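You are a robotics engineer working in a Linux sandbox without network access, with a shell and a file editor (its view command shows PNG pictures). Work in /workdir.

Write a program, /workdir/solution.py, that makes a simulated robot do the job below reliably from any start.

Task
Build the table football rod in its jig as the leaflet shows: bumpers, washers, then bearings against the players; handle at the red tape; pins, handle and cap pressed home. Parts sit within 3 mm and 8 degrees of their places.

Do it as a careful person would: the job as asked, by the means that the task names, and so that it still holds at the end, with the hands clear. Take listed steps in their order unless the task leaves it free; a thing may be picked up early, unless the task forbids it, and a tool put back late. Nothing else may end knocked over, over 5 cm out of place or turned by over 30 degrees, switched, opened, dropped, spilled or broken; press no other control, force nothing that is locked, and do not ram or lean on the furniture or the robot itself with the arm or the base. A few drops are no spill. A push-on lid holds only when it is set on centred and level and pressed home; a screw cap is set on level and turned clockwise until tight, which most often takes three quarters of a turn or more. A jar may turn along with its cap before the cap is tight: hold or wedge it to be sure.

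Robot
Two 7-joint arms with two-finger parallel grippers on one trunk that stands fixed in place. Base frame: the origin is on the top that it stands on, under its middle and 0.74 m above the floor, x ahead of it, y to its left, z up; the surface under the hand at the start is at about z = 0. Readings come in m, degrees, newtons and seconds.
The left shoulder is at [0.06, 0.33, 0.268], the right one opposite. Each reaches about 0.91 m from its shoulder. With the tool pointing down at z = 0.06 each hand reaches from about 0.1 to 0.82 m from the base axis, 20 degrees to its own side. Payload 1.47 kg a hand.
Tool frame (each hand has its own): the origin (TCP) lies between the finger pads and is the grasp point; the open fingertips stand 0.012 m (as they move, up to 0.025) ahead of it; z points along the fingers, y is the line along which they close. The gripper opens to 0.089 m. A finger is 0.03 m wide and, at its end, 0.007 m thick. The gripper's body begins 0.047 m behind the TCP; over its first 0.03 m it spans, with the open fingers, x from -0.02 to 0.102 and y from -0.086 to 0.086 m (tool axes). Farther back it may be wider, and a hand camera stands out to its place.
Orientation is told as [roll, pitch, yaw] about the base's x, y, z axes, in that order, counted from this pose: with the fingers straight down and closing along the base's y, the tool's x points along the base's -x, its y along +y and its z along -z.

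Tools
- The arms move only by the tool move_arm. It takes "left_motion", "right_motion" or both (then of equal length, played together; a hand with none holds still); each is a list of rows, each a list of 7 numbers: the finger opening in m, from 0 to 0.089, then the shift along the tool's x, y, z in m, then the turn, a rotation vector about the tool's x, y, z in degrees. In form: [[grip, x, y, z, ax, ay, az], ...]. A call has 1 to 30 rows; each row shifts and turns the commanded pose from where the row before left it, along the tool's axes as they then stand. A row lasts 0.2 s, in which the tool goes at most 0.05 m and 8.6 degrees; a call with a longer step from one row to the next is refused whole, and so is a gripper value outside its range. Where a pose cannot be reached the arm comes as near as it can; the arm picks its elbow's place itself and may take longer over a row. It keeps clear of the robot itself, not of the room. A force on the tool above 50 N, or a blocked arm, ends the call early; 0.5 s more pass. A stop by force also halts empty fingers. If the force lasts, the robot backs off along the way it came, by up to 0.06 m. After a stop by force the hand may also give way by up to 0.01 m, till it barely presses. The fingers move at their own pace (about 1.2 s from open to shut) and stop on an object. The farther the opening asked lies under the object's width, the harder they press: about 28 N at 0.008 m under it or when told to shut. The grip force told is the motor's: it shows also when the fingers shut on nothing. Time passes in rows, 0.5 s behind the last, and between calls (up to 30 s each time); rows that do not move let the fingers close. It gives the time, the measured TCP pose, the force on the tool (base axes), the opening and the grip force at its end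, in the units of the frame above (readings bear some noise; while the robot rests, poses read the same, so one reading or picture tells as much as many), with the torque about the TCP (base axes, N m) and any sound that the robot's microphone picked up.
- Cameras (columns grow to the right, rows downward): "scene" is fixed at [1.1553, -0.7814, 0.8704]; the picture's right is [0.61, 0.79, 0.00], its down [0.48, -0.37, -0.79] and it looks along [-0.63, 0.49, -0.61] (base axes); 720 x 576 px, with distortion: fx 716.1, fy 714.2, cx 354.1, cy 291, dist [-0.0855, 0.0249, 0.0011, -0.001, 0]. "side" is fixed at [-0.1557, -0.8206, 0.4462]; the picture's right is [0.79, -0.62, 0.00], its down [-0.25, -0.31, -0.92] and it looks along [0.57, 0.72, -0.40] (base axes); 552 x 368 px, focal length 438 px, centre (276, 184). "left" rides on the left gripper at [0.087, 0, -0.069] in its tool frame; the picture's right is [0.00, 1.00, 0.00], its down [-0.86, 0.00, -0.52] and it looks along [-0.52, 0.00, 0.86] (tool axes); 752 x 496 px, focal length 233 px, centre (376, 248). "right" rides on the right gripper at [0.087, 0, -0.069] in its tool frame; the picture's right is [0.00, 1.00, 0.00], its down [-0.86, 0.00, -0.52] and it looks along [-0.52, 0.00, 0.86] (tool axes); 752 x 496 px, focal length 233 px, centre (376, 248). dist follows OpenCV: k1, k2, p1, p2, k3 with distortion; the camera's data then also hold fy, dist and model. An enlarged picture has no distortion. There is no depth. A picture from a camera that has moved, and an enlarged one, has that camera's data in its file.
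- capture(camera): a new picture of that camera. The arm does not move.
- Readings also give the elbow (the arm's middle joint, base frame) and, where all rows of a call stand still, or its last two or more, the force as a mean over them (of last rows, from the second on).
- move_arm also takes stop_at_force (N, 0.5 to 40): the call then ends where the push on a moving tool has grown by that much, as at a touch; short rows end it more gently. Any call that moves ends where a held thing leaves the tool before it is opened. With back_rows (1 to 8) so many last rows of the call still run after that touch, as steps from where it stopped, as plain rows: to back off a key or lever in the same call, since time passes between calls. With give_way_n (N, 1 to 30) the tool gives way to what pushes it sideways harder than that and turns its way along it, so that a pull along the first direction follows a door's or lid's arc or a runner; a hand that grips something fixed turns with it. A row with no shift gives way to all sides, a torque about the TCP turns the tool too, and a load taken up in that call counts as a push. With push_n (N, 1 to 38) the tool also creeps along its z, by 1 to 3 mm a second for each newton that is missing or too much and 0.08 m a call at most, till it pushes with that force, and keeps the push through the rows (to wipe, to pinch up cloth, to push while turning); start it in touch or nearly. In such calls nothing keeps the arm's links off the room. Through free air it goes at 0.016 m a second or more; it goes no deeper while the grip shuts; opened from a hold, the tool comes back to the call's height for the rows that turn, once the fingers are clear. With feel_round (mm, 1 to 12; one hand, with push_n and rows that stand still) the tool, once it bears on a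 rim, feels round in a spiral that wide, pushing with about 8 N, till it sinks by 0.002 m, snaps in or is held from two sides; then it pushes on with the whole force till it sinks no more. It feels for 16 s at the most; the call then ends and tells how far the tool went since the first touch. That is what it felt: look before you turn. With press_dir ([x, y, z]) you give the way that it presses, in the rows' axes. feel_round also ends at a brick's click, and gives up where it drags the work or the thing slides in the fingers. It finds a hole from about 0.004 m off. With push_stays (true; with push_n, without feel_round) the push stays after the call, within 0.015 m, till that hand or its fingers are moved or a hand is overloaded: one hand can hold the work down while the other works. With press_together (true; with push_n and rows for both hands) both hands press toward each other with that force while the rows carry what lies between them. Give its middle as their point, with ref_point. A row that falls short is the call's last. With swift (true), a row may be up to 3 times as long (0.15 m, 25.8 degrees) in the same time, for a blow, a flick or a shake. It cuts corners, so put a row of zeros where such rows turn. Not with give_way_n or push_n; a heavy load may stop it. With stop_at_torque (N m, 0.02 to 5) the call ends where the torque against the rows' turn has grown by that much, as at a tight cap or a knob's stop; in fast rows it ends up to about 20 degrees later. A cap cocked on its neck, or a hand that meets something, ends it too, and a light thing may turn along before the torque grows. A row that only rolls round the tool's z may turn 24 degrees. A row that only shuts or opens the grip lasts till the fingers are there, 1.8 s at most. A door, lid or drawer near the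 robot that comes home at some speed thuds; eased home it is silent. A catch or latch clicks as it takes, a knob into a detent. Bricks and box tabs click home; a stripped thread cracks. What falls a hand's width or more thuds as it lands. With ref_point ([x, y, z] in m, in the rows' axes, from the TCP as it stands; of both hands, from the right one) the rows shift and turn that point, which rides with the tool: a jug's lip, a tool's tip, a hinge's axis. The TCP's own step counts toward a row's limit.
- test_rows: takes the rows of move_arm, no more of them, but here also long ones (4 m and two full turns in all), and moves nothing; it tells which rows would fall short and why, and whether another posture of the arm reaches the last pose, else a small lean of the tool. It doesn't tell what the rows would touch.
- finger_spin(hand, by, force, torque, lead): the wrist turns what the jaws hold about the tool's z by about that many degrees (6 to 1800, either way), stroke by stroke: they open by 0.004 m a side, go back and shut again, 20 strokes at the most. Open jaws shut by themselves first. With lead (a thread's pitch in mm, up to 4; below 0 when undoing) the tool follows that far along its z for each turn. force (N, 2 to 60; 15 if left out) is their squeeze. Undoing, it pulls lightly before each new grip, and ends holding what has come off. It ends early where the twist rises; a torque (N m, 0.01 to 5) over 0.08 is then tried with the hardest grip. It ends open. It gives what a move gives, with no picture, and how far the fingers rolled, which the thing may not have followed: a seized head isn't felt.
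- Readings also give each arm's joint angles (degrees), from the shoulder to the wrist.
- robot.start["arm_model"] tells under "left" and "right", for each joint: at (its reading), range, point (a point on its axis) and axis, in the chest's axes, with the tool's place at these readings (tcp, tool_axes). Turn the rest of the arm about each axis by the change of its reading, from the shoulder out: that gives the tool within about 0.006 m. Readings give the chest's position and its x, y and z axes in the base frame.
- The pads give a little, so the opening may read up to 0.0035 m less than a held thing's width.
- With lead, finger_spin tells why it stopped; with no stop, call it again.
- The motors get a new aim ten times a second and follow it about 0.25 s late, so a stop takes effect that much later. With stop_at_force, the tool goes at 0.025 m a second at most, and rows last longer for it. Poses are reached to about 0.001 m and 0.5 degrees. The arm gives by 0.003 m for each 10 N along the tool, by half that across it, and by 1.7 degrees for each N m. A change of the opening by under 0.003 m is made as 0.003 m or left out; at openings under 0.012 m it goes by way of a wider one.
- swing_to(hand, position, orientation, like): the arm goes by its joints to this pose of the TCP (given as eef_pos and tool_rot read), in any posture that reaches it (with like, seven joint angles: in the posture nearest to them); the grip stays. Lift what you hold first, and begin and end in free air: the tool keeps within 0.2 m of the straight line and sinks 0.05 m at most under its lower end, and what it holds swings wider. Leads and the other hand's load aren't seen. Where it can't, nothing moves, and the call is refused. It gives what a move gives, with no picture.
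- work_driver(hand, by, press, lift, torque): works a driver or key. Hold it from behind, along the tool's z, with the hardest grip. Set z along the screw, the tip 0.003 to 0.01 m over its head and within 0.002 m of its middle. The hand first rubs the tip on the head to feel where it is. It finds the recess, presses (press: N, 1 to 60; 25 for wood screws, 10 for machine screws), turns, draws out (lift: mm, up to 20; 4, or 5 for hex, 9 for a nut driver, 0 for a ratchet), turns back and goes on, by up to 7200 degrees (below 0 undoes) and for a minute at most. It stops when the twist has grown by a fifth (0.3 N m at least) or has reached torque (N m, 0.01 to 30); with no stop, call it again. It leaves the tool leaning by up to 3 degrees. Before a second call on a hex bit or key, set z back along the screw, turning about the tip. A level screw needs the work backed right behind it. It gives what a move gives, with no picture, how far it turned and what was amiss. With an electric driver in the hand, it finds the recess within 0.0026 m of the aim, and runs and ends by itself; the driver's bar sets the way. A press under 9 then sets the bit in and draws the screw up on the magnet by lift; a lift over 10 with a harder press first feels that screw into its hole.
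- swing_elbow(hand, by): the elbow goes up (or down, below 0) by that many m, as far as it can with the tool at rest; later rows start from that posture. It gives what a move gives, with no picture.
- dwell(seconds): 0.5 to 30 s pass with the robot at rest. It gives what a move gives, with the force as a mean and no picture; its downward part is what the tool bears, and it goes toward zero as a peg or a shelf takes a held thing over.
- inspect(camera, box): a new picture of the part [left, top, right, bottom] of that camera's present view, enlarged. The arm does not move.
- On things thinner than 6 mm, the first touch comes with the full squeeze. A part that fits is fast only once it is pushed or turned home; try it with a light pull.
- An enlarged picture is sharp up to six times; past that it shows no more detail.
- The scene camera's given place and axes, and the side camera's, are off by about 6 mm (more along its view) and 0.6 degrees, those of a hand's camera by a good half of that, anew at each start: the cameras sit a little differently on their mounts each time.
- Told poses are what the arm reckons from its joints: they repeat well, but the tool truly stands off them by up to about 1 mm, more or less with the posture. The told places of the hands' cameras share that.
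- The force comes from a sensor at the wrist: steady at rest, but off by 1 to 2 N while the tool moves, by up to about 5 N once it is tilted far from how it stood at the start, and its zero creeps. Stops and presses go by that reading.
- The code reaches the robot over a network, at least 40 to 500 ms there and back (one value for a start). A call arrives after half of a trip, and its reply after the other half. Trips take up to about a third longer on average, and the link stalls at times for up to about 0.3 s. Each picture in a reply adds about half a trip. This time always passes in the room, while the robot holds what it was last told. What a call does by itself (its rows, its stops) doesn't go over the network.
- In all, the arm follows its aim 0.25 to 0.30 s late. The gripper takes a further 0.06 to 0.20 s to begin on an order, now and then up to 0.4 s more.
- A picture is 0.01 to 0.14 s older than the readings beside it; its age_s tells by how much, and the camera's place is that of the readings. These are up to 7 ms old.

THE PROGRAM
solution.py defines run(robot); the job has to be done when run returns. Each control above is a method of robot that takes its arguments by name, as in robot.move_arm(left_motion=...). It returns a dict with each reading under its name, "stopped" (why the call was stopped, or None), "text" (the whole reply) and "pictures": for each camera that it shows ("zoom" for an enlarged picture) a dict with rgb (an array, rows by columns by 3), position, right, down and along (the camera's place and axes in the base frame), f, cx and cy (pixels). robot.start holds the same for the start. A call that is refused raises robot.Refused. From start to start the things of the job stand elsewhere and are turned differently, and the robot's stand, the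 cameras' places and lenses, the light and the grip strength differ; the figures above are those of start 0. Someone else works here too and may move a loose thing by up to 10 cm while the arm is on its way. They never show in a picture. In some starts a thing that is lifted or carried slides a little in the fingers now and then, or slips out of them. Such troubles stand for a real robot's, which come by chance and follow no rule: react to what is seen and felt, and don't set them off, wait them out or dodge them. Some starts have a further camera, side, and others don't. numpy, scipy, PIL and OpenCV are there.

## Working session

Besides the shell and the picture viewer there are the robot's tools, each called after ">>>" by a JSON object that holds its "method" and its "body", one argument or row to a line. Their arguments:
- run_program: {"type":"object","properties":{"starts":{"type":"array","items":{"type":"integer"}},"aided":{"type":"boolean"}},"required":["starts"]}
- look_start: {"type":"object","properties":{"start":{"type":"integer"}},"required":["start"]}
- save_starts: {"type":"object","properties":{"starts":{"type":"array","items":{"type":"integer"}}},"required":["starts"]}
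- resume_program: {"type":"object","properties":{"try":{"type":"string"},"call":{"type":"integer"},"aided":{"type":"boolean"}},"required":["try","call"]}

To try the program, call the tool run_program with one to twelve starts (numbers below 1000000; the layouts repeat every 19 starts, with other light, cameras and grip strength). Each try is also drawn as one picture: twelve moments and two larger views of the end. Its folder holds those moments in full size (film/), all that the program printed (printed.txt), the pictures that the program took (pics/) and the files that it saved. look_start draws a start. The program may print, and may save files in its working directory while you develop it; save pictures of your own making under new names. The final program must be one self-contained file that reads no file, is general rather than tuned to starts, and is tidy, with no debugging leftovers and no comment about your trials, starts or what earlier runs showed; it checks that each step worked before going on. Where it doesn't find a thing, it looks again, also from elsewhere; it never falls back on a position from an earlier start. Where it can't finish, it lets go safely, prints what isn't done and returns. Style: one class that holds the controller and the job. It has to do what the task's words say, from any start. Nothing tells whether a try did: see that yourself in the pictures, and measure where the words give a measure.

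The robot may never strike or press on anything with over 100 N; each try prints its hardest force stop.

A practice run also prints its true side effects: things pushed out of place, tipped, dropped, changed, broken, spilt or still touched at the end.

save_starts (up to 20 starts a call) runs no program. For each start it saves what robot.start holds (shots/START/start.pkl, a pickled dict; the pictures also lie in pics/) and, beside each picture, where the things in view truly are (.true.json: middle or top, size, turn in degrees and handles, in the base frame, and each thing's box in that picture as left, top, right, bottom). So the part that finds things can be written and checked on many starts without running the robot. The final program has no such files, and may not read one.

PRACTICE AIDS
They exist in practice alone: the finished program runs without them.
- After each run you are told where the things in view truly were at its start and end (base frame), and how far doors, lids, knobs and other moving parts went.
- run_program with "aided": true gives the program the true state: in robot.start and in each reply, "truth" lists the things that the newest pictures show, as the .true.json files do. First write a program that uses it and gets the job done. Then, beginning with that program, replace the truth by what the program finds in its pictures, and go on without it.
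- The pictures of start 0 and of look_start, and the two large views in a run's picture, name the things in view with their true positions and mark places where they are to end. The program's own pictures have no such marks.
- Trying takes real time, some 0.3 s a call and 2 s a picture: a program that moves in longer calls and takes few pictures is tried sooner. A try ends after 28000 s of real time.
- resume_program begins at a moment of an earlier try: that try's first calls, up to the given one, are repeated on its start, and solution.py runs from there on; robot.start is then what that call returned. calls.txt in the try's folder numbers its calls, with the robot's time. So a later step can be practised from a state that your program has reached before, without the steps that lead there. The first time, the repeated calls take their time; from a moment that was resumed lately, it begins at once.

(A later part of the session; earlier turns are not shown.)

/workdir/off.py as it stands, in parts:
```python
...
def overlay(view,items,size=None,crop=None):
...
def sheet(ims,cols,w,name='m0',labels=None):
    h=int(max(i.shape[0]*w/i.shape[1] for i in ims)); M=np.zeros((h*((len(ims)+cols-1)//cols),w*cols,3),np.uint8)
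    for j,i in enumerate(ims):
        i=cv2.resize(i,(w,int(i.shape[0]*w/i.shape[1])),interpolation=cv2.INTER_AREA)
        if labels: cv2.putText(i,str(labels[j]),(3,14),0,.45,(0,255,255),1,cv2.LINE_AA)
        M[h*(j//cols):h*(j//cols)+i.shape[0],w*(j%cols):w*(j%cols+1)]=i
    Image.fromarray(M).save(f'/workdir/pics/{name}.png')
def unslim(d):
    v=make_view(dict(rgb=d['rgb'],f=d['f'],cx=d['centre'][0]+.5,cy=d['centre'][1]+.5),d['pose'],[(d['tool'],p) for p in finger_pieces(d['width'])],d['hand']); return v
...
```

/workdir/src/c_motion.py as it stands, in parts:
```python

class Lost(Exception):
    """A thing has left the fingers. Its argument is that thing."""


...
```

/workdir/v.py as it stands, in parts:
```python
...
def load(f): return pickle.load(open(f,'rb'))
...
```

```bash
cd /workdir && cat src/e_handling.py; cat dev.py dev_a.py dev_r.py lg.sh build.sh off.py
```

```text
    # ------------------------------------------------------------------ taking and setting down

    def grasps(self, thing):
        """Ways to hold a thing: the tool's pose in its frame, its width there, and a demerit."""
        ways = []
        for yaw, width, height, depth, floor, pitches, aside, demerit in GRIPS[thing.kind]:
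            middle = spot(thing.pose) + Z * height * MM
            for side, pitch, offset in product((0.0, 180.0), pitches, {0, -aside, aside}):
                axes = level_axes(thing.pose) @ attitude(yaw + side, pitch)
                pose = frame(middle - axes @ [offset * MM, 0.0, tip_reach(width * MM) - depth * MM], axes)
                corners = [(x, 0.0, tip_reach(width * MM) - z) for x, z in FINGERTIP]
                lift = max(0.0, self.ground(middle) + floor * MM - placed(pose, corners)[:, 2].min())
                if lift < 0.7 * depth * MM:
                    ways.append(SimpleNamespace(
                        pose=inverse(thing.pose) @ shifted(pose, Z * lift), width=width * MM, exact=not demerit,
                        demerit=demerit + abs(pitch - pitches[0]) / 150 + abs(offset) / 100))
        return ways

    def marks(self, thing, ways, poses, gap, skip=()):
        """Marks for holding a thing at some poses, by hand, pose and way to hold it."""
        marks = np.zeros((len(HANDS), len(poses), len(ways)))
        for width in {way.width for way in ways}:
            chosen = [index for index, way in enumerate(ways) if way.width == width]
            tools = (np.asarray(poses)[:, None] @ np.array([ways[index].pose for index in chosen])).reshape(-1, 4, 4)
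            for row, hand in enumerate(HANDS):
                low = self.rate(hand, tools, width + gap, (thing, *skip))
                high = (self.postures(hand, shifted(tools, Z * HOVER))[1] - 3.0) / 10.0
                marks[row][:, chosen] = np.minimum(low, high).reshape(len(poses), -1)
        return marks - [way.demerit for way in ways] * (marks > 0) * marks

    def open_places(self, thing):
        """Poses on open table, away from where the rod is to go, at which a thing can be put down."""
        ground = level_grid(0.012)[70:250:10, 150:-150:10].reshape(-1, 3)
        free = np.minimum(self.clearance(ground[:, None], 0.0, (thing,), enough=0.1),
                          np.abs(placed(inverse(self.all_of("jig")[0].pose), ground)[:, 0]) - 0.02)
        merit = np.minimum(free - extent(thing.kind)[1], 0.045) - 0.03 * np.abs(ground[:, 1])
        poses = []
        for _ in range(3):
            place = ground[merit.argmax()] * [1, 1, 0]
            merit[np.linalg.norm(ground - place, axis=1) < 0.15] = -1.0
            centred = shifted(LIES[thing.kind], -extent(thing.kind)[0] * [1, 1, 0])
            poses += list(frame(place, turn(Z, np.arange(0.0, 360.0, 30.0))) @ centred)
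        return np.array(poses)

    def plan(self, thing, goals, skip=(), aside=False):
        """Picks a hand, a way to hold the thing and a goal; or a place on the way, if none suits."""
        def best(ways, here, there, goals, direct):
            both = np.minimum(here, there) + 0.1 * (here + there) * (np.minimum(here, there) > 0)
            row, goal, way = np.unravel_index(np.argmax(both), both.shape)
            return SimpleNamespace(thing=thing, hand=HANDS[row], way=ways[way], goal=goals[goal], direct=direct,
                                   mark=both.max())

        ways = self.grasps(thing)
        here = self.marks(thing, ways, [thing.pose], 0.005)
        exact = [way for way in ways if way.exact]
        there = self.marks(thing, exact, goals, 0.004, skip)
        there -= np.abs(axis(goals, 2)[:, 2] - axis(goals[0], 2)[2])[:, None] * 0.3
        direct = best(exact, here[:, :, :len(exact)], there, goals, True)
        if direct.mark > 0.5 and not aside:
            return direct
        places = self.open_places(thing)
        onward = np.minimum(self.marks(thing, exact, places, 0.012), there.max(1, keepdims=True)).max((0, 2))
        chosen = np.argsort(-here.max((0, 1)))[:8]
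        ways = [ways[index] for index in chosen]
        down = np.minimum(self.marks(thing, ways, places, 0.008), onward[:, None])
        staged = best(ways, here[:, :, chosen], down, places, False)
        return staged if aside or direct.mark <= 0 or staged.mark > 1.3 * direct.mark + 0.15 else direct

    def pick(self, hand, thing, way):
        """Takes a thing and lifts it. Returns False if it has to be planned anew."""
        self.park(OTHER[hand])
        planned = thing.pose
        angles = self.postures(hand, (planned @ way.pose)[None])[0]
        gaps = (0.02, 0.014, 0.009, 0.005)
        gap = next((gap for gap in gaps if self.arm_clearance(hand, angles, way.width + gap, (thing,))[0] > 0.003), gaps[-1])
        self.set_grip(hand, max(way.width + gap, 0.024))
        self.travel(hand, shifted(planned @ way.pose, Z * HOVER))
        turns = [0.0, -8.0, 8.0] + ([180.0, 172.0, 188.0] if thing.kind == "pin" else [])
        if not self.look_at(hand, thing, (3, 3, 0, 0, 0, 6), turns):
            self.find_again(thing)
            return False
        tool = thing.pose @ way.pose
        if angle_between(thing.pose, planned) > 15 or self.rate(hand, tool[None], way.width + gap, (thing,))[0] <= 0:
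            return False
        self.opening[hand] = way.width + gap
        self.settle(hand, shifted(tool, Z * 0.03))
        self.shift(hand, -Z * 0.012, step=0.006, stop_at_force=6.0)
        self.settle(hand, shifted(tool, Z * 0.018))
        self.shift(hand, -Z * 0.018, step=0.003, rest=1, stop_at_force=5.0)
        if spot(self.pose(hand))[2] > spot(tool)[2] + 0.002:
            self.shift(hand, Z * HOVER)
            return False
        self.settle(hand, tool)
        self.set_grip(hand, way.width - SQUEEZE.get(thing.kind, 0.008))
        if abs(self.width(hand) - way.width) > 0.0045:
            self.release(hand, way.width + gap)
            return False
        self.held[hand] = thing, inverse(thing.pose) @ shifted(tool, (spot(self.pose(hand)) - spot(tool)) * Z)
        self.shift(hand, Z * 0.012, step=0.006)
        self.shift(hand, Z * (HOVER - 0.012), step=0.02)
        return True

    def release(self, hand, opening, away=Z * HOVER):
        """Opens the fingers and takes the hand away."""
        if self.held[hand]:
            self.held[hand][0].pose = self.held_pose(hand)
        self.held[hand] = None
        self.set_grip(hand, opening)
        self.shift(hand, unit(away) * 0.015, step=0.008)
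        self.shift(hand, away - unit(away) * 0.015)

    def carry(self, hand, pose, toward=None):
        """Brings the held thing to a pose in free air and sees how it then sits in the fingers."""
        if not self.travel(hand, pose @ self.held[hand][1]):
            self.travel(hand, pose @ self.held[hand][1])
        return self.look_in_hand(hand, toward)

    def bring(self, hand, pose):
        self.settle(hand, pose @ self.held[hand][1])

    def feel_down(self, hand, goal, force=3.0):
        """Lowers the held thing to a goal's height, or till it touches. Returns how far above it it stays."""
        def above():
            return spot(self.held_pose(hand))[2] - spot(goal)[2]

        self.shift(hand, -Z * (above() + 0.002), step=0.0015, rest=1, stop_at_force=force)
        return above()

    def put_down(self, hand, pose):
        """Sets the held thing on the table."""
        thing = self.held[hand][0]
        self.carry(hand, shifted(pose, Z * HOVER))
        self.bring(hand, shifted(pose, Z * 0.012))
        self.feel_down(hand, pose, 2.0)
        self.release(hand, self.width(hand) + 0.012)
        thing.pose = pose

    def fetch(self, kind, goals, skip=()):
        """Gets a loose thing of a kind into a hand that can bring it to one of the goals."""
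        for _ in range(8):
            plans = [self.plan(thing, goals, skip) for thing in self.all_of(kind) if not thing.fitted]
            plan = max(plans, key=lambda plan: plan.mark + 0.5 * plan.direct * (plan.mark > 0.2))
            if plan.mark <= 0:
                break
            if self.pick(plan.hand, plan.thing, plan.way):
                if plan.direct:
                    return plan.hand, plan.thing, plan.goal
                self.put_down(plan.hand, plan.goal)
        raise Trouble(f"a {kind} could not be taken")

import pickle, os, sys, time, traceback
np.set_printoptions(precision=4,suppress=True,linewidth=160)
class Proxy:
    def __init__(s,robot,start):
        s.r=robot; s.start=start; s.f=open('log.txt','a'); s.n=0; s.Refused=robot.Refused; s.truth={}; s.pics=[]
    def log(s,*a): print(*a,file=s.f,flush=True)
    def __getattr__(s,name):
        fn=getattr(s.r,name)
        def call(**k):
            s.n+=1
            try: r=fn(**k)
            except s.r.Refused as e:
                s.log(s.n,name,'REFUSED',e); raise
            if 'truth' in r: s.truth=r['truth']
            who='<'.join(f.name for f in traceback.extract_stack()[-2:-7:-1] if f.name not in('run','<module>'))
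            if name=='inspect': s.log(s.n,'inspect',k['camera'],who); return r
            if 'time' not in r: return r
            hs=[h for h in HANDS if k.get('hand')==h or h+'_motion' in k] or HANDS
            opt={a:b for a,b in k.items() if a not in('left_motion','right_motion','hand','position','orientation','like')}
            s.log(s.n,'%.0fs'%r['time'],who,opt or '',*['%s p%s r%s F%s w%.1f/%.0f'%(h[0].upper(),np.round(np.array(r[h+'_eef_pos'])*1e3,1).tolist(),r[h+'_tool_rot'],r[h+'_contact_force'],r[h+'_grip_width']*1e3,r[h+'_grasp_force']) for h in hs],
                  ('q%s'%np.round(r[hs[0]+'_joint angles']).astype(int).tolist() if name=='swing_to' else ''), 'STOP '+str(r['stopped'])[:150] if r['stopped'] else '',
                  ' | '.join(l[:260] for l in r['text'].split('\n') if not l.startswith(('left_','right_','chest','time')) and l.strip() and 'joints allow' not in l and not r['stopped']))
            return r
        return call
def dump(b,name):
    d={k:v for k,v in b.__dict__.items() if k!='robot' and not callable(v)}
    pickle.dump((b.robot.start,d,b.robot.n),open(name+'.pkl','wb')); b.robot.log('CHECKPOINT',name,b.robot.n)
def restore(cls,robot,path):
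    start,d,n=pickle.load(open(path,'rb')); b=cls.__new__(cls); b.__dict__.update(d); b.robot=Proxy(robot,start); b.robot.n=n; return b
# dev: records pictures, fits and steps
_mv,_fit=make_view,fit
REC=SimpleNamespace(n=0,b=None,quiet=0)
def make_view(picture,pose,hidden,hand=None):
    v=_mv(picture,pose,hidden,hand); v.rgb=picture['rgb']; return v
def fit(views,kind,pose,spread,scenery=(),axes=np.eye(3),reach=0.003):
    p,m=_fit(views,kind,pose,spread,scenery,axes,reach)
    if not REC.quiet and kind!='screw':
        d=inverse(frame(spot(pose),axes))@p@inverse(pose)@frame(spot(pose),axes)
        REC.b.robot.log('   fit',kind,'v%s'%[v.n for v in views],'m%.2f'%m,(spot(p)*1e3).round(1).tolist(),'h%.1f'%heading(axis(p,0)),'d',(spot(d)*1e3).round(1).tolist(),Rotation.from_matrix(d[:3,:3]).as_rotvec(degrees=True).round(1).tolist())
        for v in views: pickle.dump((v.n,kind,pose,p,m,spread,[(a,b.colour,b.corners,b.solid) for a,b in scenery] if 0 else None),open('fits.pkl','ab'))
    return p,m
class Dev(RodBuilder):
    def enlarge(s,hand,box):
        REC.b=s; v=RodBuilder.enlarge(s,hand,box); s.count=v.n=getattr(s,'count',0)+1
        pickle.dump(dict(rgb=cv2.imencode('.png',v.rgb)[1],f=v.f,centre=v.centre,pose=v.pose,hand=hand,tool=s.pose(hand),width=s.width(hand),things=[(t.name,t.kind,t.pose) for t in s.things],held={h:x and (x[0].name,x[1]) for h,x in s.held.items()}),open('v%03d.pkl'%v.n,'wb'))
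        s.robot.log('   pic',v.n); return v
    def detect(s,views,kind,count,skip=()):
        REC.quiet=1; r=RodBuilder.detect(s,views,kind,count,skip); REC.quiet=0
        s.robot.log('  DETECT',kind,[((spot(p)*1e3).round().astype(int).tolist(),round(heading(axis(p,0)))) for p in r]); return r
    def plan(s,thing,*a,**k):
        p=RodBuilder.plan(s,thing,*a,**k); g=thing.pose@p.way.pose
        s.robot.log('  PLAN',thing.name,p.hand,'direct' if p.direct else 'via %s'%(spot(p.goal)*1e3).round(),'%.2f'%p.mark,'w%.0f dem%.2f'%(p.way.width*1e3,p.way.demerit)); return p
    def insist(s,name,step,*a):
        REC.b=s; dump(s,'ck_'+name.replace(' ','_'))
        if name==getattr(s,'until',None): raise SystemExit
        def logged(*a):
            try: r=step(*a)
            except Lost as e: s.robot.log('STEP',name,'LOST'); print(name,'LOST'); raise
            s.robot.log('STEP',name,r)
            if not r: print(name,'again')
            return r
        RodBuilder.insist(s,name,logged,*a)
def fresh(robot,until=None):
    b=Dev(Proxy(robot,robot.start)); REC.b=b; b.until=until
    try: b.build()
    except SystemExit: pass
    dump(b,'end')
def again(robot,run,name,until=None):
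    b=restore(Dev,robot,glob.glob(f'/workdir/runs/{run}*/ck_{name}.pkl')[0]); REC.b=b; b.until=until; b.take_stock=lambda:None
    steps=b.steps(); names=[s[0].replace(' ','_') for s in steps]; b.steps=lambda: steps[names.index(name):]
    try: b.build()
    except SystemExit: pass
import glob
def run(robot): fresh(robot)
#!/bin/bash
# lg.sh PATTERN [n] [dir]: grep newest run's log
d=${3:-$(ls -d /workdir/runs/* | tail -1)}; grep -E "$1" $d/log.txt | grep -v '<settle' | sed -e 's/play<//; s/move<//; s/shift<//' | cut -c1-${W:-230} | tail -${2:-30}
#!/bin/bash
# build.sh [dev files...]  -> solution.py
cd /workdir; cat src/[a-y]_*.py "$@" > solution.py; python3 -m py_compile solution.py
# offline: a builder on a saved start
import glob,pickle,time,sys
for _f in sorted(glob.glob('/workdir/src/[a-y]_*.py')): _src=globals().get('_src','')+open(_f).read()
exec(compile(_src,'/workdir/solution.py','exec'))
np.set_printoptions(precision=4,suppress=True,linewidth=160)
def builder(s=0): return RodBuilder(SimpleNamespace(start=pickle.load(open(f'/workdir/shots/{s}/start.pkl','rb'))))
def ckpt(path,cls=None):
    start,d,n=pickle.load(open(path,'rb')); cls=cls or RodBuilder; b=cls.__new__(cls); b.__dict__.update(d); b.robot=SimpleNamespace(start=start); return b
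from PIL import Image
def overlay(view,items,size=None,crop=None):
    im=np.clip(view.smooth,0,255).astype(np.uint8).copy(); k=2; im=cv2.resize(im,None,fx=k,fy=k,interpolation=cv2.INTER_CUBIC); allp=[]
    for it in items:
        kind,pose=it[:2]; e=outline(view,kind,pose,it[2] if len(it)>2 else ())
        if not len(e.points): continue
        p=(project(view,placed(pose,e.points))+.5)*k-.5; allp.append(p)
        for q in p: cv2.circle(im,tuple(np.round(q*8).astype(int)),12,(0,255,0),-1,cv2.LINE_AA,3)
    if crop and allp:
        p=np.concatenate(allp); c=(p.min(0)+p.max(0))/2; r=(p.max(0)-p.min(0)).max()*crop/2+10
        im=cv2.warpAffine(im,np.array([[200/r,0,200-c[0]*200/r],[0,200/r,200-c[1]*200/r]]),(400,400),flags=cv2.INTER_AREA)
    return im
def sheet(ims,cols,w,name='m0',labels=None):
    h=int(max(i.shape[0]*w/i.shape[1] for i in ims)); M=np.zeros((h*((len(ims)+cols-1)//cols),w*cols,3),np.uint8)
    for j,i in enumerate(ims):
        i=cv2.resize(i,(w,int(i.shape[0]*w/i.shape[1])),interpolation=cv2.INTER_AREA)
        if labels: cv2.putText(i,str(labels[j]),(3,14),0,.45,(0,255,255),1,cv2.LINE_AA)
        M[h*(j//cols):h*(j//cols)+i.shape[0],w*(j%cols):w*(j%cols+1)]=i
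    Image.fromarray(M).save(f'/workdir/pics/{name}.png')
def unslim(d):
    v=make_view(dict(rgb=d['rgb'],f=d['f'],cx=d['centre'][0]+.5,cy=d['centre'][1]+.5),d['pose'],[(d['tool'],p) for p in finger_pieces(d['width'])],d['hand']); return v
def data(s):
    D=pickle.load(open(glob.glob(f'/workdir/runs/01[09]_start{s}/data.pkl')[0],'rb'))
    if 'tiles' in D:
        c=[t for t in D['truth'] if t['name']=='player rod'][0]['centre'][1]
        return [make_view(p,told_pose(p),[],h) for i,(h,p) in enumerate(D['tiles']) if i%3!=1],[make_view(p,told_pose(p),[],h) for h,p in D['cal']],c
    return [unslim(d) for d in D['survey']],[unslim(d) for d in D['cal']],D['c']
SETS=(1,6,16,105,106,111,20,14,4,37)
```

```bash
cd /workdir && cat src/f_job.py
```

```text
    # ------------------------------------------------------------------ players, rod and chests

    def station(self, index, height):
        """The pose over one of the jig's three pockets."""
        return self.all_of("jig")[0].pose @ frame([0.0, STATIONS[index] * MM, height])

    def fitted_at(self, kind, index):
        return min((thing for thing in self.all_of(kind) if thing.fitted),
                   key=lambda thing: np.linalg.norm(spot(thing.pose) - spot(self.station(index, ROD_HEIGHT))))

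    def sits(self, hand, thing, goal):
        """Whether a thing that the hand has just let go of is seen to sit at its goal."""
        thing.pose = goal
        if not self.look_at(hand, thing, (2, 2, 0.5, 1.5, 1.5, 2), reach=0.0045):
            self.find_again(thing)
            return False
        thing.fitted = np.linalg.norm(spot(thing.pose) - spot(goal)) < 0.0028 and angle_between(thing.pose, goal) < 6.0
        return thing.fitted

    def fit_player(self, index):
        goal = self.station(index, PLAYER_FLOOR)
        hand, player, _ = self.fetch("player", goal[None])
        self.carry(hand, shifted(goal, Z * HOVER))
        self.bring(hand, shifted(goal, Z * 0.009))
        if self.feel_down(hand, goal) > 0.002:
            self.play({hand: self.still(hand, 2)}, push_n=6.0, feel_round=4.0)
        self.release(hand, 0.052)
        return self.sits(hand, player, goal)

    def groove_line(self, rod):
        """The rod's pose in the players' grooves, with its holes up and over theirs."""
        points = np.array([spot(self.fitted_at("player", index).pose) for index in range(3)])
        along = (points[2] - points[0]) * np.sign((points[2] - points[0]) @ axis(rod.pose, 0))
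        return frame([*points.mean(0)[:2], ROD_HEIGHT], turn(Z, heading(along)))

    def clear_line(self):
        """Moves a loose part aside that the rod would shut in. Returns True when there is none left."""
        rod = self.all_of("rod")[0]
        for thing in self.all_of("chest") + self.all_of("pin"):
            ways, resting = self.grasps(thing), rod.pose
            now = self.marks(thing, ways, [thing.pose], 0.005).max()
            rod.pose = self.groove_line(rod)
            later = self.marks(thing, ways, [thing.pose], 0.005).max()
            rod.pose = resting
            if later < min(0.45, 0.8 * now) and now > 0:
                plan = self.plan(thing, *self.goals(thing.kind, 1), aside=True)
                if self.pick(plan.hand, thing, plan.way):
                    self.put_down(plan.hand, plan.goal)
                return False
        return True

    def rod_grasps(self, rod, goal):
        """A grasp for each hand that suits the rod's place and its goal."""
        options = {}
        for hand in HANDS:
            end, ways = SIDE[hand] * np.sign(axis(rod.pose, 0)[1]), []
            for along, side, roll in product(np.arange(0.06, 0.39, 0.015), (0.0, 180.0), (0.0, -20.0, 20.0)):
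                axes = attitude(side, 0.0, roll)
                pose = frame(X * end * along - axes[:, 2] * (tip_reach(0.015) - 0.007), axes)
                demerit = abs(roll) / 150 + abs(along - 0.24) + 0.15 * (axes[0, 0] * end < 0)
                ways.append(SimpleNamespace(pose=pose, width=0.015, along=along, demerit=demerit))
            marks = self.marks(rod, ways, [rod.pose, goal], 0.014)[HANDS.index(hand)].min(0)
            options[hand] = list(zip(marks, ways))
        pairs = [(min(left[0], right[0]) + 0.1 * (left[0] + right[0]), left[1].pose, right[1].pose)
                 for left in options["left"] for right in options["right"] if left[1].along + right[1].along > 0.3]
        mark, *grasps = max(pairs, key=lambda pair: pair[0])
        if mark <= 0:
            raise Trouble("the rod is out of reach")
        return dict(zip(HANDS, grasps))

    def move_both(self, poses, step=0.02, rest=0, **options):
        count = max(len(self.rows(hand, [poses[hand]], step)) for hand in HANDS)
        return self.play({hand: self.rows(hand, [poses[hand]], step, count) + self.still(hand, rest) for hand in HANDS},
                         **options)

    def shift_both(self, offset, **options):
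        return self.move_both({hand: shifted(self.aim[hand], offset) for hand in HANDS}, **options)

    def grip_both(self, opening):
        self.opening = {hand: opening for hand in HANDS}
        self.play({hand: self.still(hand) for hand in HANDS})

    def measure_rod(self, rod, points):
        """Corrects the rod's place along its axis and its roll by its tape and holes."""
        views = []
        for point in points:
            hand = self.visit(point, 0.17, (90.0, 270.0), (15.0, 0.0, 30.0))
            views.append(self.snap(hand, point, 0.13))
            for player in self.all_of("player"):
                if np.linalg.norm(spot(player.pose) - point) < 0.03:
                    self.measure(views[-1], player, (1.5, 1.5, 0.2, 0.5, 0.5, 1.5), reach=0.003)
        if rod.fitted:
            line = self.groove_line(rod)
            rod.pose = shifted(line, axis(line, 0) * ((spot(rod.pose) - spot(line)) @ axis(line, 0)))
        results = []
        for roll, slide in product((0.0, -20.0, 20.0), (0.0, -0.004, 0.004)):
            pose = rod.pose @ frame(X * slide, turn(X, roll))
            scenery = self.pieces([rod]) + [(pose, part) for part in DRAWINGS["rod"] if part.solid]
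            spread = (3, 0.2, 0.2, 10, 0, 0.05) if rod.fitted else (3, 0.7, 0.2, 10, 0, 0.1)
            results.append(fit(views, "markings", pose, spread, scenery, level_axes(pose)))
        pose, mark = max(results, key=lambda result: result[1])
        if mark > FAIR:
            rod.pose = pose
        return mark > FAIR

    def lay_rod(self):
        rod = self.all_of("rod")[0]
        if not rod.fitted and not self.measure_rod(rod, placed(rod.pose, [X * -0.355, X * -0.17, X * 0.17])):
            self.find_again(rod)
            return False
        goal = self.groove_line(rod)
        grasps = self.rod_grasps(rod, goal)
        for hand in HANDS:
            self.park(hand)
        self.grip_both(0.029)
        for hand in HANDS:
            self.travel(hand, shifted(rod.pose @ grasps[hand], Z * HOVER))
        for hand in HANDS:
            self.settle(hand, shifted(rod.pose @ grasps[hand], Z * 0.02))
            self.shift(hand, -Z * 0.02, step=0.005, stop_at_force=6.0)
            self.settle(hand, rod.pose @ grasps[hand])
        self.grip_both(0.007)
        self.held = {hand: (rod, grasps[hand]) for hand in HANDS}
        height = ROD_HEIGHT + (0.008 if rod.fitted else 0.034)
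        self.shift_both(Z * (height - spot(rod.pose)[2]), step=0.01)
        self.move_both({hand: shifted(goal, Z * (height - ROD_HEIGHT)) @ grasps[hand] for hand in HANDS}, step=0.015)
        self.shift_both(Z * (ROD_HEIGHT + 0.008 - height), step=0.01, rest=2)
        for _ in range(3):
            self.shift_both(np.mean([spot(goal) - spot(self.held_pose(hand)) for hand in HANDS], 0) * [0.6, 0.6, 0.0])
        self.shift_both(-Z * 0.010, step=0.001, rest=1, stop_at_force=3.0)
        self.held = {hand: None for hand in HANDS}
        self.grip_both(0.029)
        self.shift_both(Z * HOVER)
        rod.pose, rod.fitted = goal, True
        if not self.measure_rod(rod, [spot(self.station(index, ROD_HEIGHT)) for index in (2, 1, 0)]):
            return False
        goal = self.groove_line(rod)
        return np.linalg.norm(spot(rod.pose) - spot(goal)) < 0.0008 and angle_between(rod.pose, goal) < 5.0

    def hole(self, index):
        """The place of the rod's hole at a station, on its axis."""
        holes = placed(self.all_of("rod")[0].pose, np.outer(STATIONS, X) * MM)
        return holes[np.linalg.norm(holes - spot(self.station(index, ROD_HEIGHT)), axis=1).argmin()]

    def goals(self, kind, index):
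        """The poses in which a chest or a pin is held at a station, and the things that it may touch there."""
        if kind == "chest":
            goal = frame([*self.hole(index)[:2], ROD_HEIGHT], self.station(index, 0.0)[:3, :3])
            return goal[None], self.all_of("rod") + self.all_of("player")
        upright = turn(Z, np.arange(0.0, 360.0, 15.0)) @ turn(Y, 90.0)
        return frame([*self.hole(index)[:2], CHEST_TOP + 0.028], upright), ()

    def fit_chest(self, index):
        hand, chest, goal = self.fetch("chest", *self.goals("chest", index))
        self.carry(hand, shifted(goal, Z * HOVER))
        for toward_head in (0.0015, 0.003, 0.0):
            self.bring(hand, shifted(goal, Z * 0.014 + axis(goal, 0) * toward_head))
            if self.feel_down(hand, shifted(goal, Z * 0.0055)) < 0.0:
                self.shift(hand, (spot(goal) - spot(self.held_pose(hand))) * [1, 1, 0], rest=1)
                if self.feel_down(hand, goal) < 0.0015:
                    break
        self.release(hand, 0.04)
        return self.sits(hand, chest, goal)

    # ------------------------------------------------------------------ pins

    def fit_pin(self, index):
        chest = self.fitted_at("chest", index)
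        hand, pin, goal = self.fetch("pin", *self.goals("pin", index))
        touching = frame([*spot(chest.pose)[:2], CHEST_TOP + DRAWINGS["pin"][1].high[0]], goal[:3, :3])
        self.carry(hand, shifted(touching, Z * 0.04))
        self.bring(hand, shifted(touching, Z * 0.010))
        view = self.look_in_hand(hand, spot(chest.pose) + Z * 0.014)
        self.measure(view, chest, (1.5, 1.5, 0.3, 0.5, 0.5, 1.0), reach=0.003)
        touching = frame([*placed(chest.pose, Z * 0.014)[:2], spot(touching)[2]], goal[:3, :3])
        ahead = unit(axis(self.pose(hand), 2) * [1, 1, 0])
        for forward, sideways in PECKS:
            self.bring(hand, shifted(touching, Z * 0.003 + (ahead * forward + np.cross(Z, ahead) * sideways) * MM))
            if self.feel_down(hand, shifted(touching, -Z * 0.012), 3.0) < 0.0085:
                break
            self.shift(hand, Z * 0.003)
        else:
            self.shift(hand, Z * HOVER)
            self.put_down(hand, self.plan_down(hand))
            return False
        self.release(hand, 0.024, -axis(self.aim[hand], 2) * 0.04)
        self.shift(hand, Z * 0.05)
        pin.pose = frame([*spot(touching)[:2], CHEST_TOP + 0.004], goal[:3, :3])
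        pin.fitted = self.press_pin(pin)
        if not pin.fitted:
            self.find_again(pin)
        return pin.fitted

    def plan_down(self, hand):
        """The best open place for the thing that a hand holds."""
        thing, grasp = self.held[hand]
        places = self.open_places(thing)
        return places[self.rate(hand, places @ grasp, self.opening[hand] + 0.02).argmax()]

    def press_pin(self, pin):
        """Presses a pin that stands in its hole home with the shut fingers."""
        top = spot(pin.pose) + Z * 0.004
        tools = frame(top + Z * tip_reach(0.0), np.array([attitude(yaw) for yaw in range(0, 360, 45)]))
        hand, tool = self.handiest([tools, shifted(tools, Z * HOVER)], 0.0, [pin])
        self.set_grip(hand, 0.0)
        self.travel(hand, shifted(tool, Z * HOVER))
        self.settle(hand, shifted(tool, Z * 0.034))
        self.shift(hand, -Z * 0.036, step=0.002, stop_at_force=4.0)
        self.shift(hand, -Z * (spot(self.pose(hand))[2] - spot(tool)[2] + 0.014), step=0.001, stop_at_force=PRESS)
        pressed = spot(self.pose(hand))[2] - spot(tool)[2]
        self.shift(hand, Z * HOVER, rest=1)
        self.set_grip(hand, 0.04)
        return abs(pressed) < 0.004 and self.look_at(hand, pin, (1, 1, 1, 0, 0, 0), reach=0.003)

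    def handiest(self, stages, opening, skip):
        """The hand, and the first pose of the series, that suit best all along; the other hand is parked."""
        options = []
        for hand in HANDS:
            effort = np.abs(self.postures(hand, stages[0])[0] - self.joints(hand)).max(1)
            reach = np.linalg.norm(spot(stages[0]) - self.shoulder[hand], axis=1)
            marks = np.min([self.rate(hand, poses, opening, skip) for poses in stages], 0) - effort / 1000 - reach
            options.append((marks.max(), hand, stages[0][marks.argmax()]))
        _, hand, pose = max(options, key=lambda option: option[0])
        self.park(OTHER[hand])
        return hand, pose

    # ------------------------------------------------------------------ parts that go over the rod's ends

    def on_rod(self, end, distance):
        """The pose on the rod's axis at a distance toward an end, with x inward and z up."""
        rod = self.all_of("rod")[0].pose
        return frame(placed(rod, X * end * distance), turn(Z, heading(-end * axis(rod, 0))))

    def along_rod(self, end, pose):
        return end * placed(inverse(self.all_of("rod")[0].pose), spot(pose))[0]

    def thread(self, kind, end):
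        """Takes a part and sets it onto an end of the rod. Returns the part, or None if it did not go on."""
        half = max(part.high[0] for part in DRAWINGS[kind])
        start = self.on_rod(end, ROD_END + half + 0.004)
        inward = axis(start, 0)
        goals = start @ frame(axes=turn(X, np.array([0.0, -20.0, 20.0])))
        hand, thing, goal = self.fetch(kind, goals, self.all_of("rod"))
        self.carry(hand, shifted(goal, Z * HOVER))
        self.bring(hand, shifted(goal, Z * 0.025 - inward * 0.006))
        self.bring(hand, shifted(goal, -inward * 0.006))
        self.look_in_hand(hand)

        def depth():
            return ROD_END + half - self.along_rod(end, self.held_pose(hand))

        for aside, up in PECKS:
            self.bring(hand, shifted(goal, (np.cross(Z, inward) * up + Z * aside) * 1.5 * MM))
            self.shift(hand, inward * 0.012, step=0.001, stop_at_force=3.0)
            if depth() > 0.004:
                break
            self.shift(hand, -inward * 0.004)
        else:
            self.shift(hand, -inward * 0.004)
            self.shift(hand, Z * HOVER)
            self.put_down(hand, self.plan_down(hand))
            thing.pose = turned_about(thing.pose, spot(thing.pose), 180.0)
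            return None
        self.shift(hand, inward * (THREAD[kind] - depth()), step=0.003, stop_at_force=6.0)
        self.release(hand, self.width(hand) + 0.012)
        thing.pose = self.on_rod(end, self.along_rod(end, thing.pose))
        return thing

    def push_home(self, thing, end):
        """Pushes a part along the rod with the fingers' edges. Returns how far short of its seat it stays."""
        half = max(part.high[0] for part in DRAWINGS[thing.kind])
        opening, force = (0.0, PRESS) if thing.kind in ("cap", "handle") else (0.021, 5.0)
        first, last = self.along_rod(end, thing.pose) + half + FINGER_EDGE + 0.008, SEATS[thing.kind] + half + FINGER_EDGE
        forks = frame(Z * (tip_reach(opening) - 0.009), np.array([attitude(0.0), attitude(180.0)]))
        stages = [self.on_rod(end, distance) @ forks for distance in (first, (first + last) / 2, last + 0.01)]
        hand, tool = self.handiest(stages, opening, [thing] + self.all_of("rod"))
        inward = axis(self.on_rod(end, 0.0), 0)

        def short():
            return self.along_rod(end, self.pose(hand)) - last

        self.set_grip(hand, max(opening, 0.0))
        self.travel(hand, shifted(tool, Z * HOVER))
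        self.settle(hand, shifted(tool, Z * 0.025))
        self.shift(hand, -Z * 0.025, step=0.005, stop_at_force=5.0)
        self.settle(hand, tool)
        if short() > 0.012:
            self.shift(hand, inward * (short() - 0.008), step=0.01, stop_at_force=5.0)
        self.shift(hand, inward * (short() + 0.003 + force * 0.0004), step=0.001, stop_at_force=force)
        left = short()
        thing.pose = self.on_rod(end, SEATS[thing.kind] + max(left, 0.0))
        self.shift(hand, -inward * (0.004 + force * 0.0003), step=0.005)
        self.shift(hand, Z * HOVER)
        return hand, left

    def fit_on_end(self, kind, end):
        on = [thing for thing in self.all_of(kind) if not thing.fitted
              and np.linalg.norm(placed(inverse(self.all_of("rod")[0].pose), spot(thing.pose))[1:]) < 0.005]
        thing = on[0] if on else self.thread(kind, end)
        if thing is None:
            return False
        hand, left = self.push_home(thing, end)
        self.set_grip(hand, 0.05)
        if not self.look_at(hand, thing, (3, 0.5, 0.3, 0, 0.5, 0.5)):
            self.find_again(thing)
            return False
        thing.fitted = self.along_rod(end, thing.pose) - SEATS[kind] < 0.002
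        return thing.fitted

    # ------------------------------------------------------------------ the job

    def steps(self):
        """The leaflet's steps: what each is called, its method and the method's arguments."""
        steps = [(f"player {index + 1}", self.fit_player, index) for index in range(3)]
        steps += [("room for the rod", self.clear_line), ("rod", self.lay_rod)]
        steps += [(f"chest {index + 1}", self.fit_chest, index) for index in range(3)]
        steps += [(f"pin {index + 1}", self.fit_pin, index) for index in range(3)]
        steps += [(f"{kind} at the {name} end", self.fit_on_end, kind, end) for kind in ("bumper", "washer", "bearing")
                  for name, end in (("handle", -1), ("cap", 1))]
        return steps + [("cap", self.fit_on_end, "cap", 1), ("handle", self.fit_on_end, "handle", -1)]

    def insist(self, name, step, *arguments):
        """Does a step, and does it again where its check fails or its part gets lost."""
        for _ in range(6):
            try:
                if step(*arguments):
                    return
            except Lost as lost:
                self.let_go()
                self.find_again(lost.args[0])
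        raise Trouble(f"{name} did not pass its check")

    def let_go(self):
        """Sets down what the hands hold and lifts them clear."""
        for hand in HANDS:
            if self.held[hand]:
                self.shift(hand, -Z * spot(self.pose(hand))[2], step=0.005, stop_at_force=3.0)
        for hand in HANDS:
            if self.held[hand] or spot(self.pose(hand))[2] < 0.12:
                self.release(hand, min(MAX_OPENING, self.width(hand) + 0.014))

    def build(self):
        steps = self.steps()
        try:
            self.take_stock()
            while steps:
                self.insist(*steps[0])
                steps.pop(0)
        except (Trouble, Lost, self.robot.Refused) as trouble:
            print(f"Stopped: {trouble}. Not done: " + ", ".join(step[0] for step in steps))
            self.let_go()
        for hand in HANDS:
            self.park(hand)
```

```bash
cd /workdir && python3 - <<'E'
s=open('src/c_motion.py').read()
s=s.replace('''class Lost(Exception):''','''class Trouble(Exception):
    """The job cannot go on. Its argument says why."""


class Lost(Exception):''',1)
open('src/c_motion.py','w').write(s)
E
awk '/CHECKPOINT ck_pin_1/{f=1} f' runs/020_start0/log.txt | grep -v '<settle' | sed -e 's/play<//; s/move<//; s/shift<//' | cut -c1-220 | head -80
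```

```text
CHECKPOINT ck_pin_1 380
  PLAN pin 1 right direct 0.66 w12 dem0.05
  PLAN pin 2 right via [152.   7.   7.] 0.68 w8 dem0.39
  PLAN pin 3 right direct 0.77 w12 dem0.05
381 569s swing<travel<park<pick<fetch  L p[391.8, 293.6, 177.6] r[0.1, 0.1, -159.9] F[-0.1, 0.1, 0.3] w40.1/0 q[5, -23, 1, 148, 1, 55, 26]  
382 571s swing<travel<park<pick<fetch  L p[336.8, 488.9, 224.1] r[0.1, 0.2, -139.9] F[-0.5, 0.1, 0.1] w40.1/0 q[-30, -30, 0, 145, 0, 64, 10]  
383 573s swing<travel<park<pick<fetch  L p[180.0, 599.9, 269.8] r[0.0, -0.1, -119.9] F[-0.6, 0.3, -0.1] w40.1/0 q[-66, -36, 0, 142, 0, 74, -6]  
384 574s set_grip<pick<fetch<fit_pin  R p[179.8, -599.7, 270.1] r[0.0, 0.1, 120.1] F[0.3, 0.6, 0.5] w31.9/0   
385 577s swing<travel<pick<fetch<fit_pin  R p[422.2, -569.6, 208.0] r[-7.8, -5.8, 93.8] F[0.1, 0.5, 0.0] w31.9/0 q[-37, -7, 0, 129, 11, 56, 43]  
386 578s swing<travel<pick<fetch<fit_pin  R p[600.4, -380.0, 77.3] r[0.1, -15.1, 61.3] F[0.1, 0.8, 0.1] w31.9/0 q[-11, 23, 2, 116, 22, 39, 92]  
387 inspect right enlarge<enlarge<snap<look_at<pick
   pic 52
   fit pin v[52] m0.79 [603.8, -376.7, 6.5] h61.5 d [-0.6, 0.3, 0.0] [-0.0, -0.0, 0.2]
395 587s pick<fetch {'stop_at_force': 6.0} R p[601.3, -381.3, 46.2] r[0.0, -15.1, 61.2] F[0.3, 0.4, 0.2] w31.9/0   
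399 592s pick<fetch {'stop_at_force': 5.0} R p[601.3, -381.5, 27.5] r[0.1, -15.1, 61.2] F[0.4, 0.4, 0.3] w31.9/0   
401 595s set_grip<pick<fetch<fit_pin  R p[601.2, -381.5, 27.8] r[0.0, -15.1, 61.5] F[0.4, 0.7, 0.7] w11.5/25   
402 597s pick<fetch  R p[601.3, -381.6, 39.3] r[0.0, -15.0, 61.5] F[0.0, 0.8, 0.3] w11.5/25   
403 598s pick<fetch  R p[601.3, -381.1, 77.6] r[0.0, -15.0, 61.5] F[0.2, 0.7, -0.3] w11.5/24   
404 601s swing<travel<carry<fit_pin<logged  R p[435.5, -337.3, 120.4] r[-34.4, -14.5, 177.0] F[0.5, 0.5, 0.1] w11.5/25 q[-22, 7, 5, 130, 31, 69, -28]  
405 605s swing<travel<carry<fit_pin<logged  R p[315.5, -259.9, 140.8] r[-0.1, 66.9, -75.2] F[0.3, 0.4, -0.2] w11.5/25 q[-18, 3, -7, 147, 45, 88, -157]  
406 inspect right enlarge<enlarge<snap<look_in_hand<carry
   pic 53
   fit pin v[53] m0.70 [310.2, -239.3, 132.7] h102.5 d [0.4, 0.1, 0.7] [-0.0, 0.5, -0.1]
   fit pin v[53] m0.84 [310.8, -241.5, 137.8] h105.1 d [-0.4, 0.1, -1.4] [0.0, -1.2, -0.0]
412 inspect right enlarge<enlarge<snap<look_in_hand<fit_pin
   pic 54
   fit pin v[54] m0.87 [310.2, -239.7, 103.0] h-72.6 d [0.1, -0.1, 0.1] [-0.0, -0.2, -0.0]
   fit pin v[54] m0.84 [310.4, -240.7, 108.2] h105.1 d [-1.1, -0.1, -0.2] [0.0, 4.8, 0.0]
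   fit chest v[54] m0.77 [309.0, -240.1, 46.1] h-0.3 d [-1.3, -0.4, 0.0] [-0.1, -0.0, -0.4]
419 618s feel_down<fit_pin {'stop_at_force': 3.0} R p[312.2, -256.9, 86.9] r[0.0, 54.1, -74.9] F[0.4, 0.5, 0.8] w11.5/25  STOP stopped in row 12 (right hand): the force on the tool changed by as much as was asked; the co
420 620s set_grip<release<fit_pin<logged  R p[313.0, -257.7, 87.0] r[0.0, 54.1, -74.9] F[0.3, 0.5, 0.2] w23.5/0   
421 621s release<fit_pin  R p[315.7, -270.1, 96.0] r[0.1, 54.1, -74.9] F[0.4, 0.6, 0.0] w23.5/0   
422 622s release<fit_pin  R p[320.7, -289.8, 109.8] r[0.1, 54.1, -74.9] F[-0.1, 0.5, -0.1] w23.5/0   
423 623s fit_pin<logged  R p[321.1, -289.5, 160.1] r[0.0, 54.0, -75.0] F[0.3, 0.3, 0.0] w23.5/0   
424 624s set_grip<press_pin<fit_pin<logged  R p[321.0, -289.6, 160.5] r[0.0, 54.1, -74.9] F[0.3, 0.2, -0.1] w0.0/22   
425 626s swing<travel<press_pin<fit_pin<logged  R p[308.6, -240.5, 142.6] r[0.0, 0.1, 0.0] F[0.1, 0.4, 0.4] w0.0/22 q[20, -36, 0, 164, 0, 53, -160]  
428 632s press_pin<fit_pin {'stop_at_force': 4.0} R p[309.5, -240.1, 90.2] r[0.0, 0.1, 0.0] F[-0.1, 0.6, 0.6] w0.0/23   
429 635s press_pin<fit_pin {'stop_at_force': 34.0} R p[314.3, -238.0, 87.5] r[0.3, -0.9, 0.1] F[0.1, 3.1, 16.4] w0.0/23   
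430 636s press_pin<fit_pin  R p[308.6, -240.6, 128.2] r[0.1, 0.1, 0.0] F[0.3, 0.4, 0.2] w0.0/22   
431 638s set_grip<press_pin<fit_pin<logged  R p[308.7, -240.5, 128.2] r[0.1, 0.1, 0.0] F[0.3, 0.5, 0.1] w40.1/0   
432 641s swing<travel<survey<find_again<fit_pin  R p[372.2, -240.1, 211.0] r[6.1, 0.3, -89.9] F[0.3, 0.9, 0.0] w40.1/0 q[17, -33, 0, 151, -2, 56, -72]  
433 643s swing<travel<survey<find_again<fit_pin  R p[420.5, -249.8, 300.4] r[0.0, 12.1, -179.8] F[0.2, 0.4, 0.0] w40.1/0 q[13, -31, 1, 137, -3, 62, 15]  
434 646s swing<travel<survey<find_again<fit_pin  L p[356.0, 481.1, 283.7] r[-1.1, 5.8, -149.8] F[-0.7, 0.1, 0.4] w40.1/0 q[-26, -34, 0, 140, -2, 68, 5]  
435 647s swing<travel<survey<find_again<fit_pin  L p[419.6, 249.5, 300.5] r[-0.3, 12.1, 179.9] F[-0.8, 0.3, 0.5] w40.1/0 q[13, -31, 1, 137, -3, 62, 15]  
436 inspect left enlarge<enlarge<survey<find_again<fit_pin
   pic 55
437 inspect left enlarge<enlarge<survey<find_again<fit_pin
   pic 56
438 inspect right enlarge<enlarge<survey<find_again<fit_pin
   pic 57
439 inspect right enlarge<enlarge<survey<find_again<fit_pin
   pic 58
440 650s swing<travel<survey<find_again<fit_pin  L p[279.5, 180.7, 300.1] r[0.0, 0.2, -179.8] F[-0.6, 0.0, -0.1] w40.1/0 q[35, -43, 0, 141, 0, 82, 35]  
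441 651s swing<travel<survey<find_again<fit_pin  R p[280.2, -180.1, 300.0] r[0.0, 0.3, 180.0] F[0.5, 0.7, 0.4] w40.1/0 q[35, -43, 0, 141, 0, 82, 35]  
442 inspect left enlarge<enlarge<survey<find_again<fit_pin
   pic 59
443 inspect left enlarge<enlarge<survey<find_again<fit_pin
   pic 60
444 inspect right enlarge<enlarge<survey<find_again<fit_pin
   pic 61
445 inspect right enlarge<enlarge<survey<find_again<fit_pin
   pic 62
  DETECT pin []
446 656s swing<travel<survey<<lambda><find_again  R p[340.3, -139.9, 300.2] r[-0.1, 11.9, 179.9] F[0.0, 0.7, 0.3] w40.1/0 q[37, -36, 1, 140, -7, 67, 40]  
447 657s swing<travel<survey<<lambda><find_again  L p[339.3, 141.1, 299.5] r[-0.1, 11.7, 179.9] F[-0.8, -0.1, 0.2] w40.1/0 q[37, -36, 1, 140, -7, 67, 40]  
448 inspect left enlarge<enlarge<survey<<lambda><find_again
   pic 63
449 inspect left enlarge<enlarge<survey<<lambda><find_again
   pic 64
450 inspect right enlarge<enlarge<survey<<lambda><find_again
   pic 65
451 inspect right enlarge<enlarge<survey<<lambda><find_again
   pic 66
452 659s swing<travel<survey<<lambda><find_again  R p[409.2, -267.6, 299.6] r[-0.1, 10.6, 180.0] F[0.3, 0.7, 0.0] w40.1/0 q[10, -33, 1, 138, -2, 65, 12]  
453 662s swing<travel<survey<<lambda><find_again  R p[420.0, -419.1, 299.4] r[-0.1, 11.9, -179.8] F[0.1, 0.8, 0.0] w40.1/0 q[-15, -30, -1, 137, 3, 62, -17]  
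454 664s swing<travel<survey<<lambda><find_again  L p[407.6, 267.6, 299.2] r[0.0, 10.8, 179.7] F[-0.4, 0.0, -0.3] w40.1/0 q[10, -34, 1, 138, -2, 64, 11]  
455 665s swing<travel<survey<<lambda><find_again  L p[420.3, 420.4, 300.5] r[0.0, 11.9, -180.0] F[-0.6, 0.2, 0.3] w40.1/0 q[-15, -30, -1, 136, 3, 62, -17]  
456 inspect left enlarge<enlarge<survey<<lambda><find_again
   pic 67
457 inspect left enlarge<enlarge<survey<<lambda><find_again
```

View /workdir/runs/020_start0/film.png

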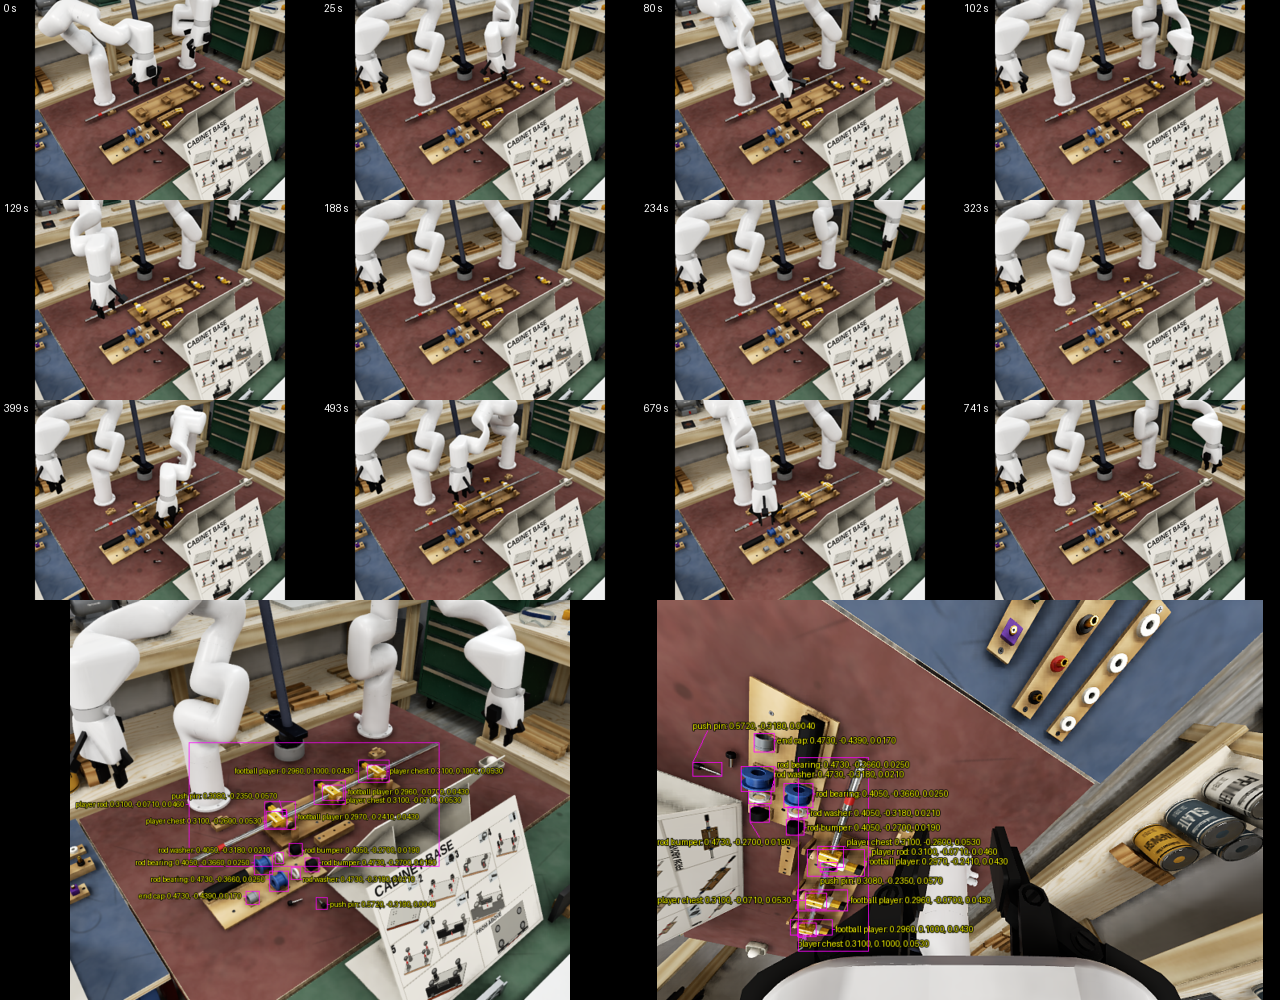

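```bash
cd /workdir && cat >> off.py <<'E'
def vload(run,n):
    d=pickle.load(open(glob.glob(f'/workdir/runs/{run}*/v{n:03d}.pkl')[0],'rb')); d['rgb']=cv2.imdecode(d['rgb'],1); v=unslim(d); v.d=d; v.n=n; return v
def fits_of(run):
    out=[]; f=open(glob.glob(f'/workdir/runs/{run}*/fits.pkl')[0],'rb')
    while True:
        try: out.append(pickle.load(f))
        except EOFError: return out
E
cat > vw.py <<'E'
# vw.py RUN n n n [-c cols] : views with the fitted outlines (each fit its own tile), 'r' suffix = raw
from off import *
run=sys.argv[1]; F=fits_of(run) if glob.glob(f'/workdir/runs/{run}*/fits.pkl') else []; ims=[];L=[]; cols=4; w=320
for a in sys.argv[2:]:
    if a[0]=='c': cols=int(a[1:]); continue
    if a[0]=='w': w=int(a[1:]); continue
    n=int(a.rstrip('rl')); v=vload(run,n); fs=[f for f in F if f[0]==n]
    if a.endswith('l'): fs=fs[-1:]
    if a.endswith('r') or not fs: ims.append(v.d['rgb']); L.append(n); continue
    for f in fs: ims.append(overlay(v,[(f[1],f[3])])); L.append('%d %s %.2f'%(n,f[1],f[4]))
sheet(ims,cols,w,labels=L)
E
python3 vw.py 020 52 53 54 54r 53r c4; awk '/CHECKPOINT ck_pin_1/{f=1} f' runs/020_start0/log.txt | grep -E '^(40[6-9]|41[0-9]) ' | cut -c1-200
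```

```text
406 inspect right enlarge<enlarge<snap<look_in_hand<carry
407 606s play<move<settle<bring<fit_pin  R p[314.9, -257.5, 110.3] r[0.0, 54.1, -74.9] F[0.3, 0.6, -0.1] w11.5/24   
408 607s play<move<shift<settle<bring  R p[315.0, -257.4, 109.3] r[0.0, 54.2, -74.9] F[0.1, 0.7, 0.1] w11.5/24   
409 608s play<move<shift<settle<bring  R p[314.1, -256.6, 109.1] r[0.0, 54.2, -74.9] F[0.1, 0.3, 0.2] w11.5/25   
410 609s play<move<shift<settle<bring  R p[315.9, -256.7, 110.5] r[0.0, 54.1, -74.9] F[-0.1, 0.5, 0.0] w11.5/25   
411 610s play<move<shift<settle<bring  R p[314.8, -257.2, 110.0] r[0.0, 54.2, -74.9] F[0.5, 0.5, 0.2] w11.5/24   
412 inspect right enlarge<enlarge<snap<look_in_hand<fit_pin
413 611s play<move<settle<bring<fit_pin  R p[314.0, -257.5, 104.0] r[0.1, 54.3, -74.9] F[-0.2, 1.1, 5.8] w11.5/25   
414 612s play<move<shift<settle<bring  R p[314.0, -257.6, 104.0] r[0.1, 54.3, -74.9] F[-0.2, 0.8, 5.9] w11.5/25   
415 613s play<move<shift<settle<bring  R p[314.1, -257.6, 103.9] r[0.1, 54.3, -74.9] F[-0.2, 0.4, 7.2] w11.5/24   
416 614s play<move<shift<settle<bring  R p[313.9, -257.9, 103.7] r[0.4, 54.4, -74.6] F[0.3, 1.4, 10.2] w11.5/25   
417 614s play<move<shift<settle<bring  R p[314.0, -257.6, 103.5] r[0.2, 54.4, -74.8] F[-0.3, 1.3, 10.4] w11.5/24   
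418 615s play<move<shift<settle<bring  R p[313.8, -257.6, 102.9] r[0.4, 54.6, -74.6] F[-0.2, 2.4, 12.8] w11.5/25   
419 618s play<move<shift<feel_down<fit_pin {'stop_at_force': 3.0} R p[312.2, -256.9, 86.9] r[0.0, 54.1, -74.9] F[0.4, 0.5, 0.8] w11.5/25  STOP stopped in row 12 (right hand): the force on the tool cha
```

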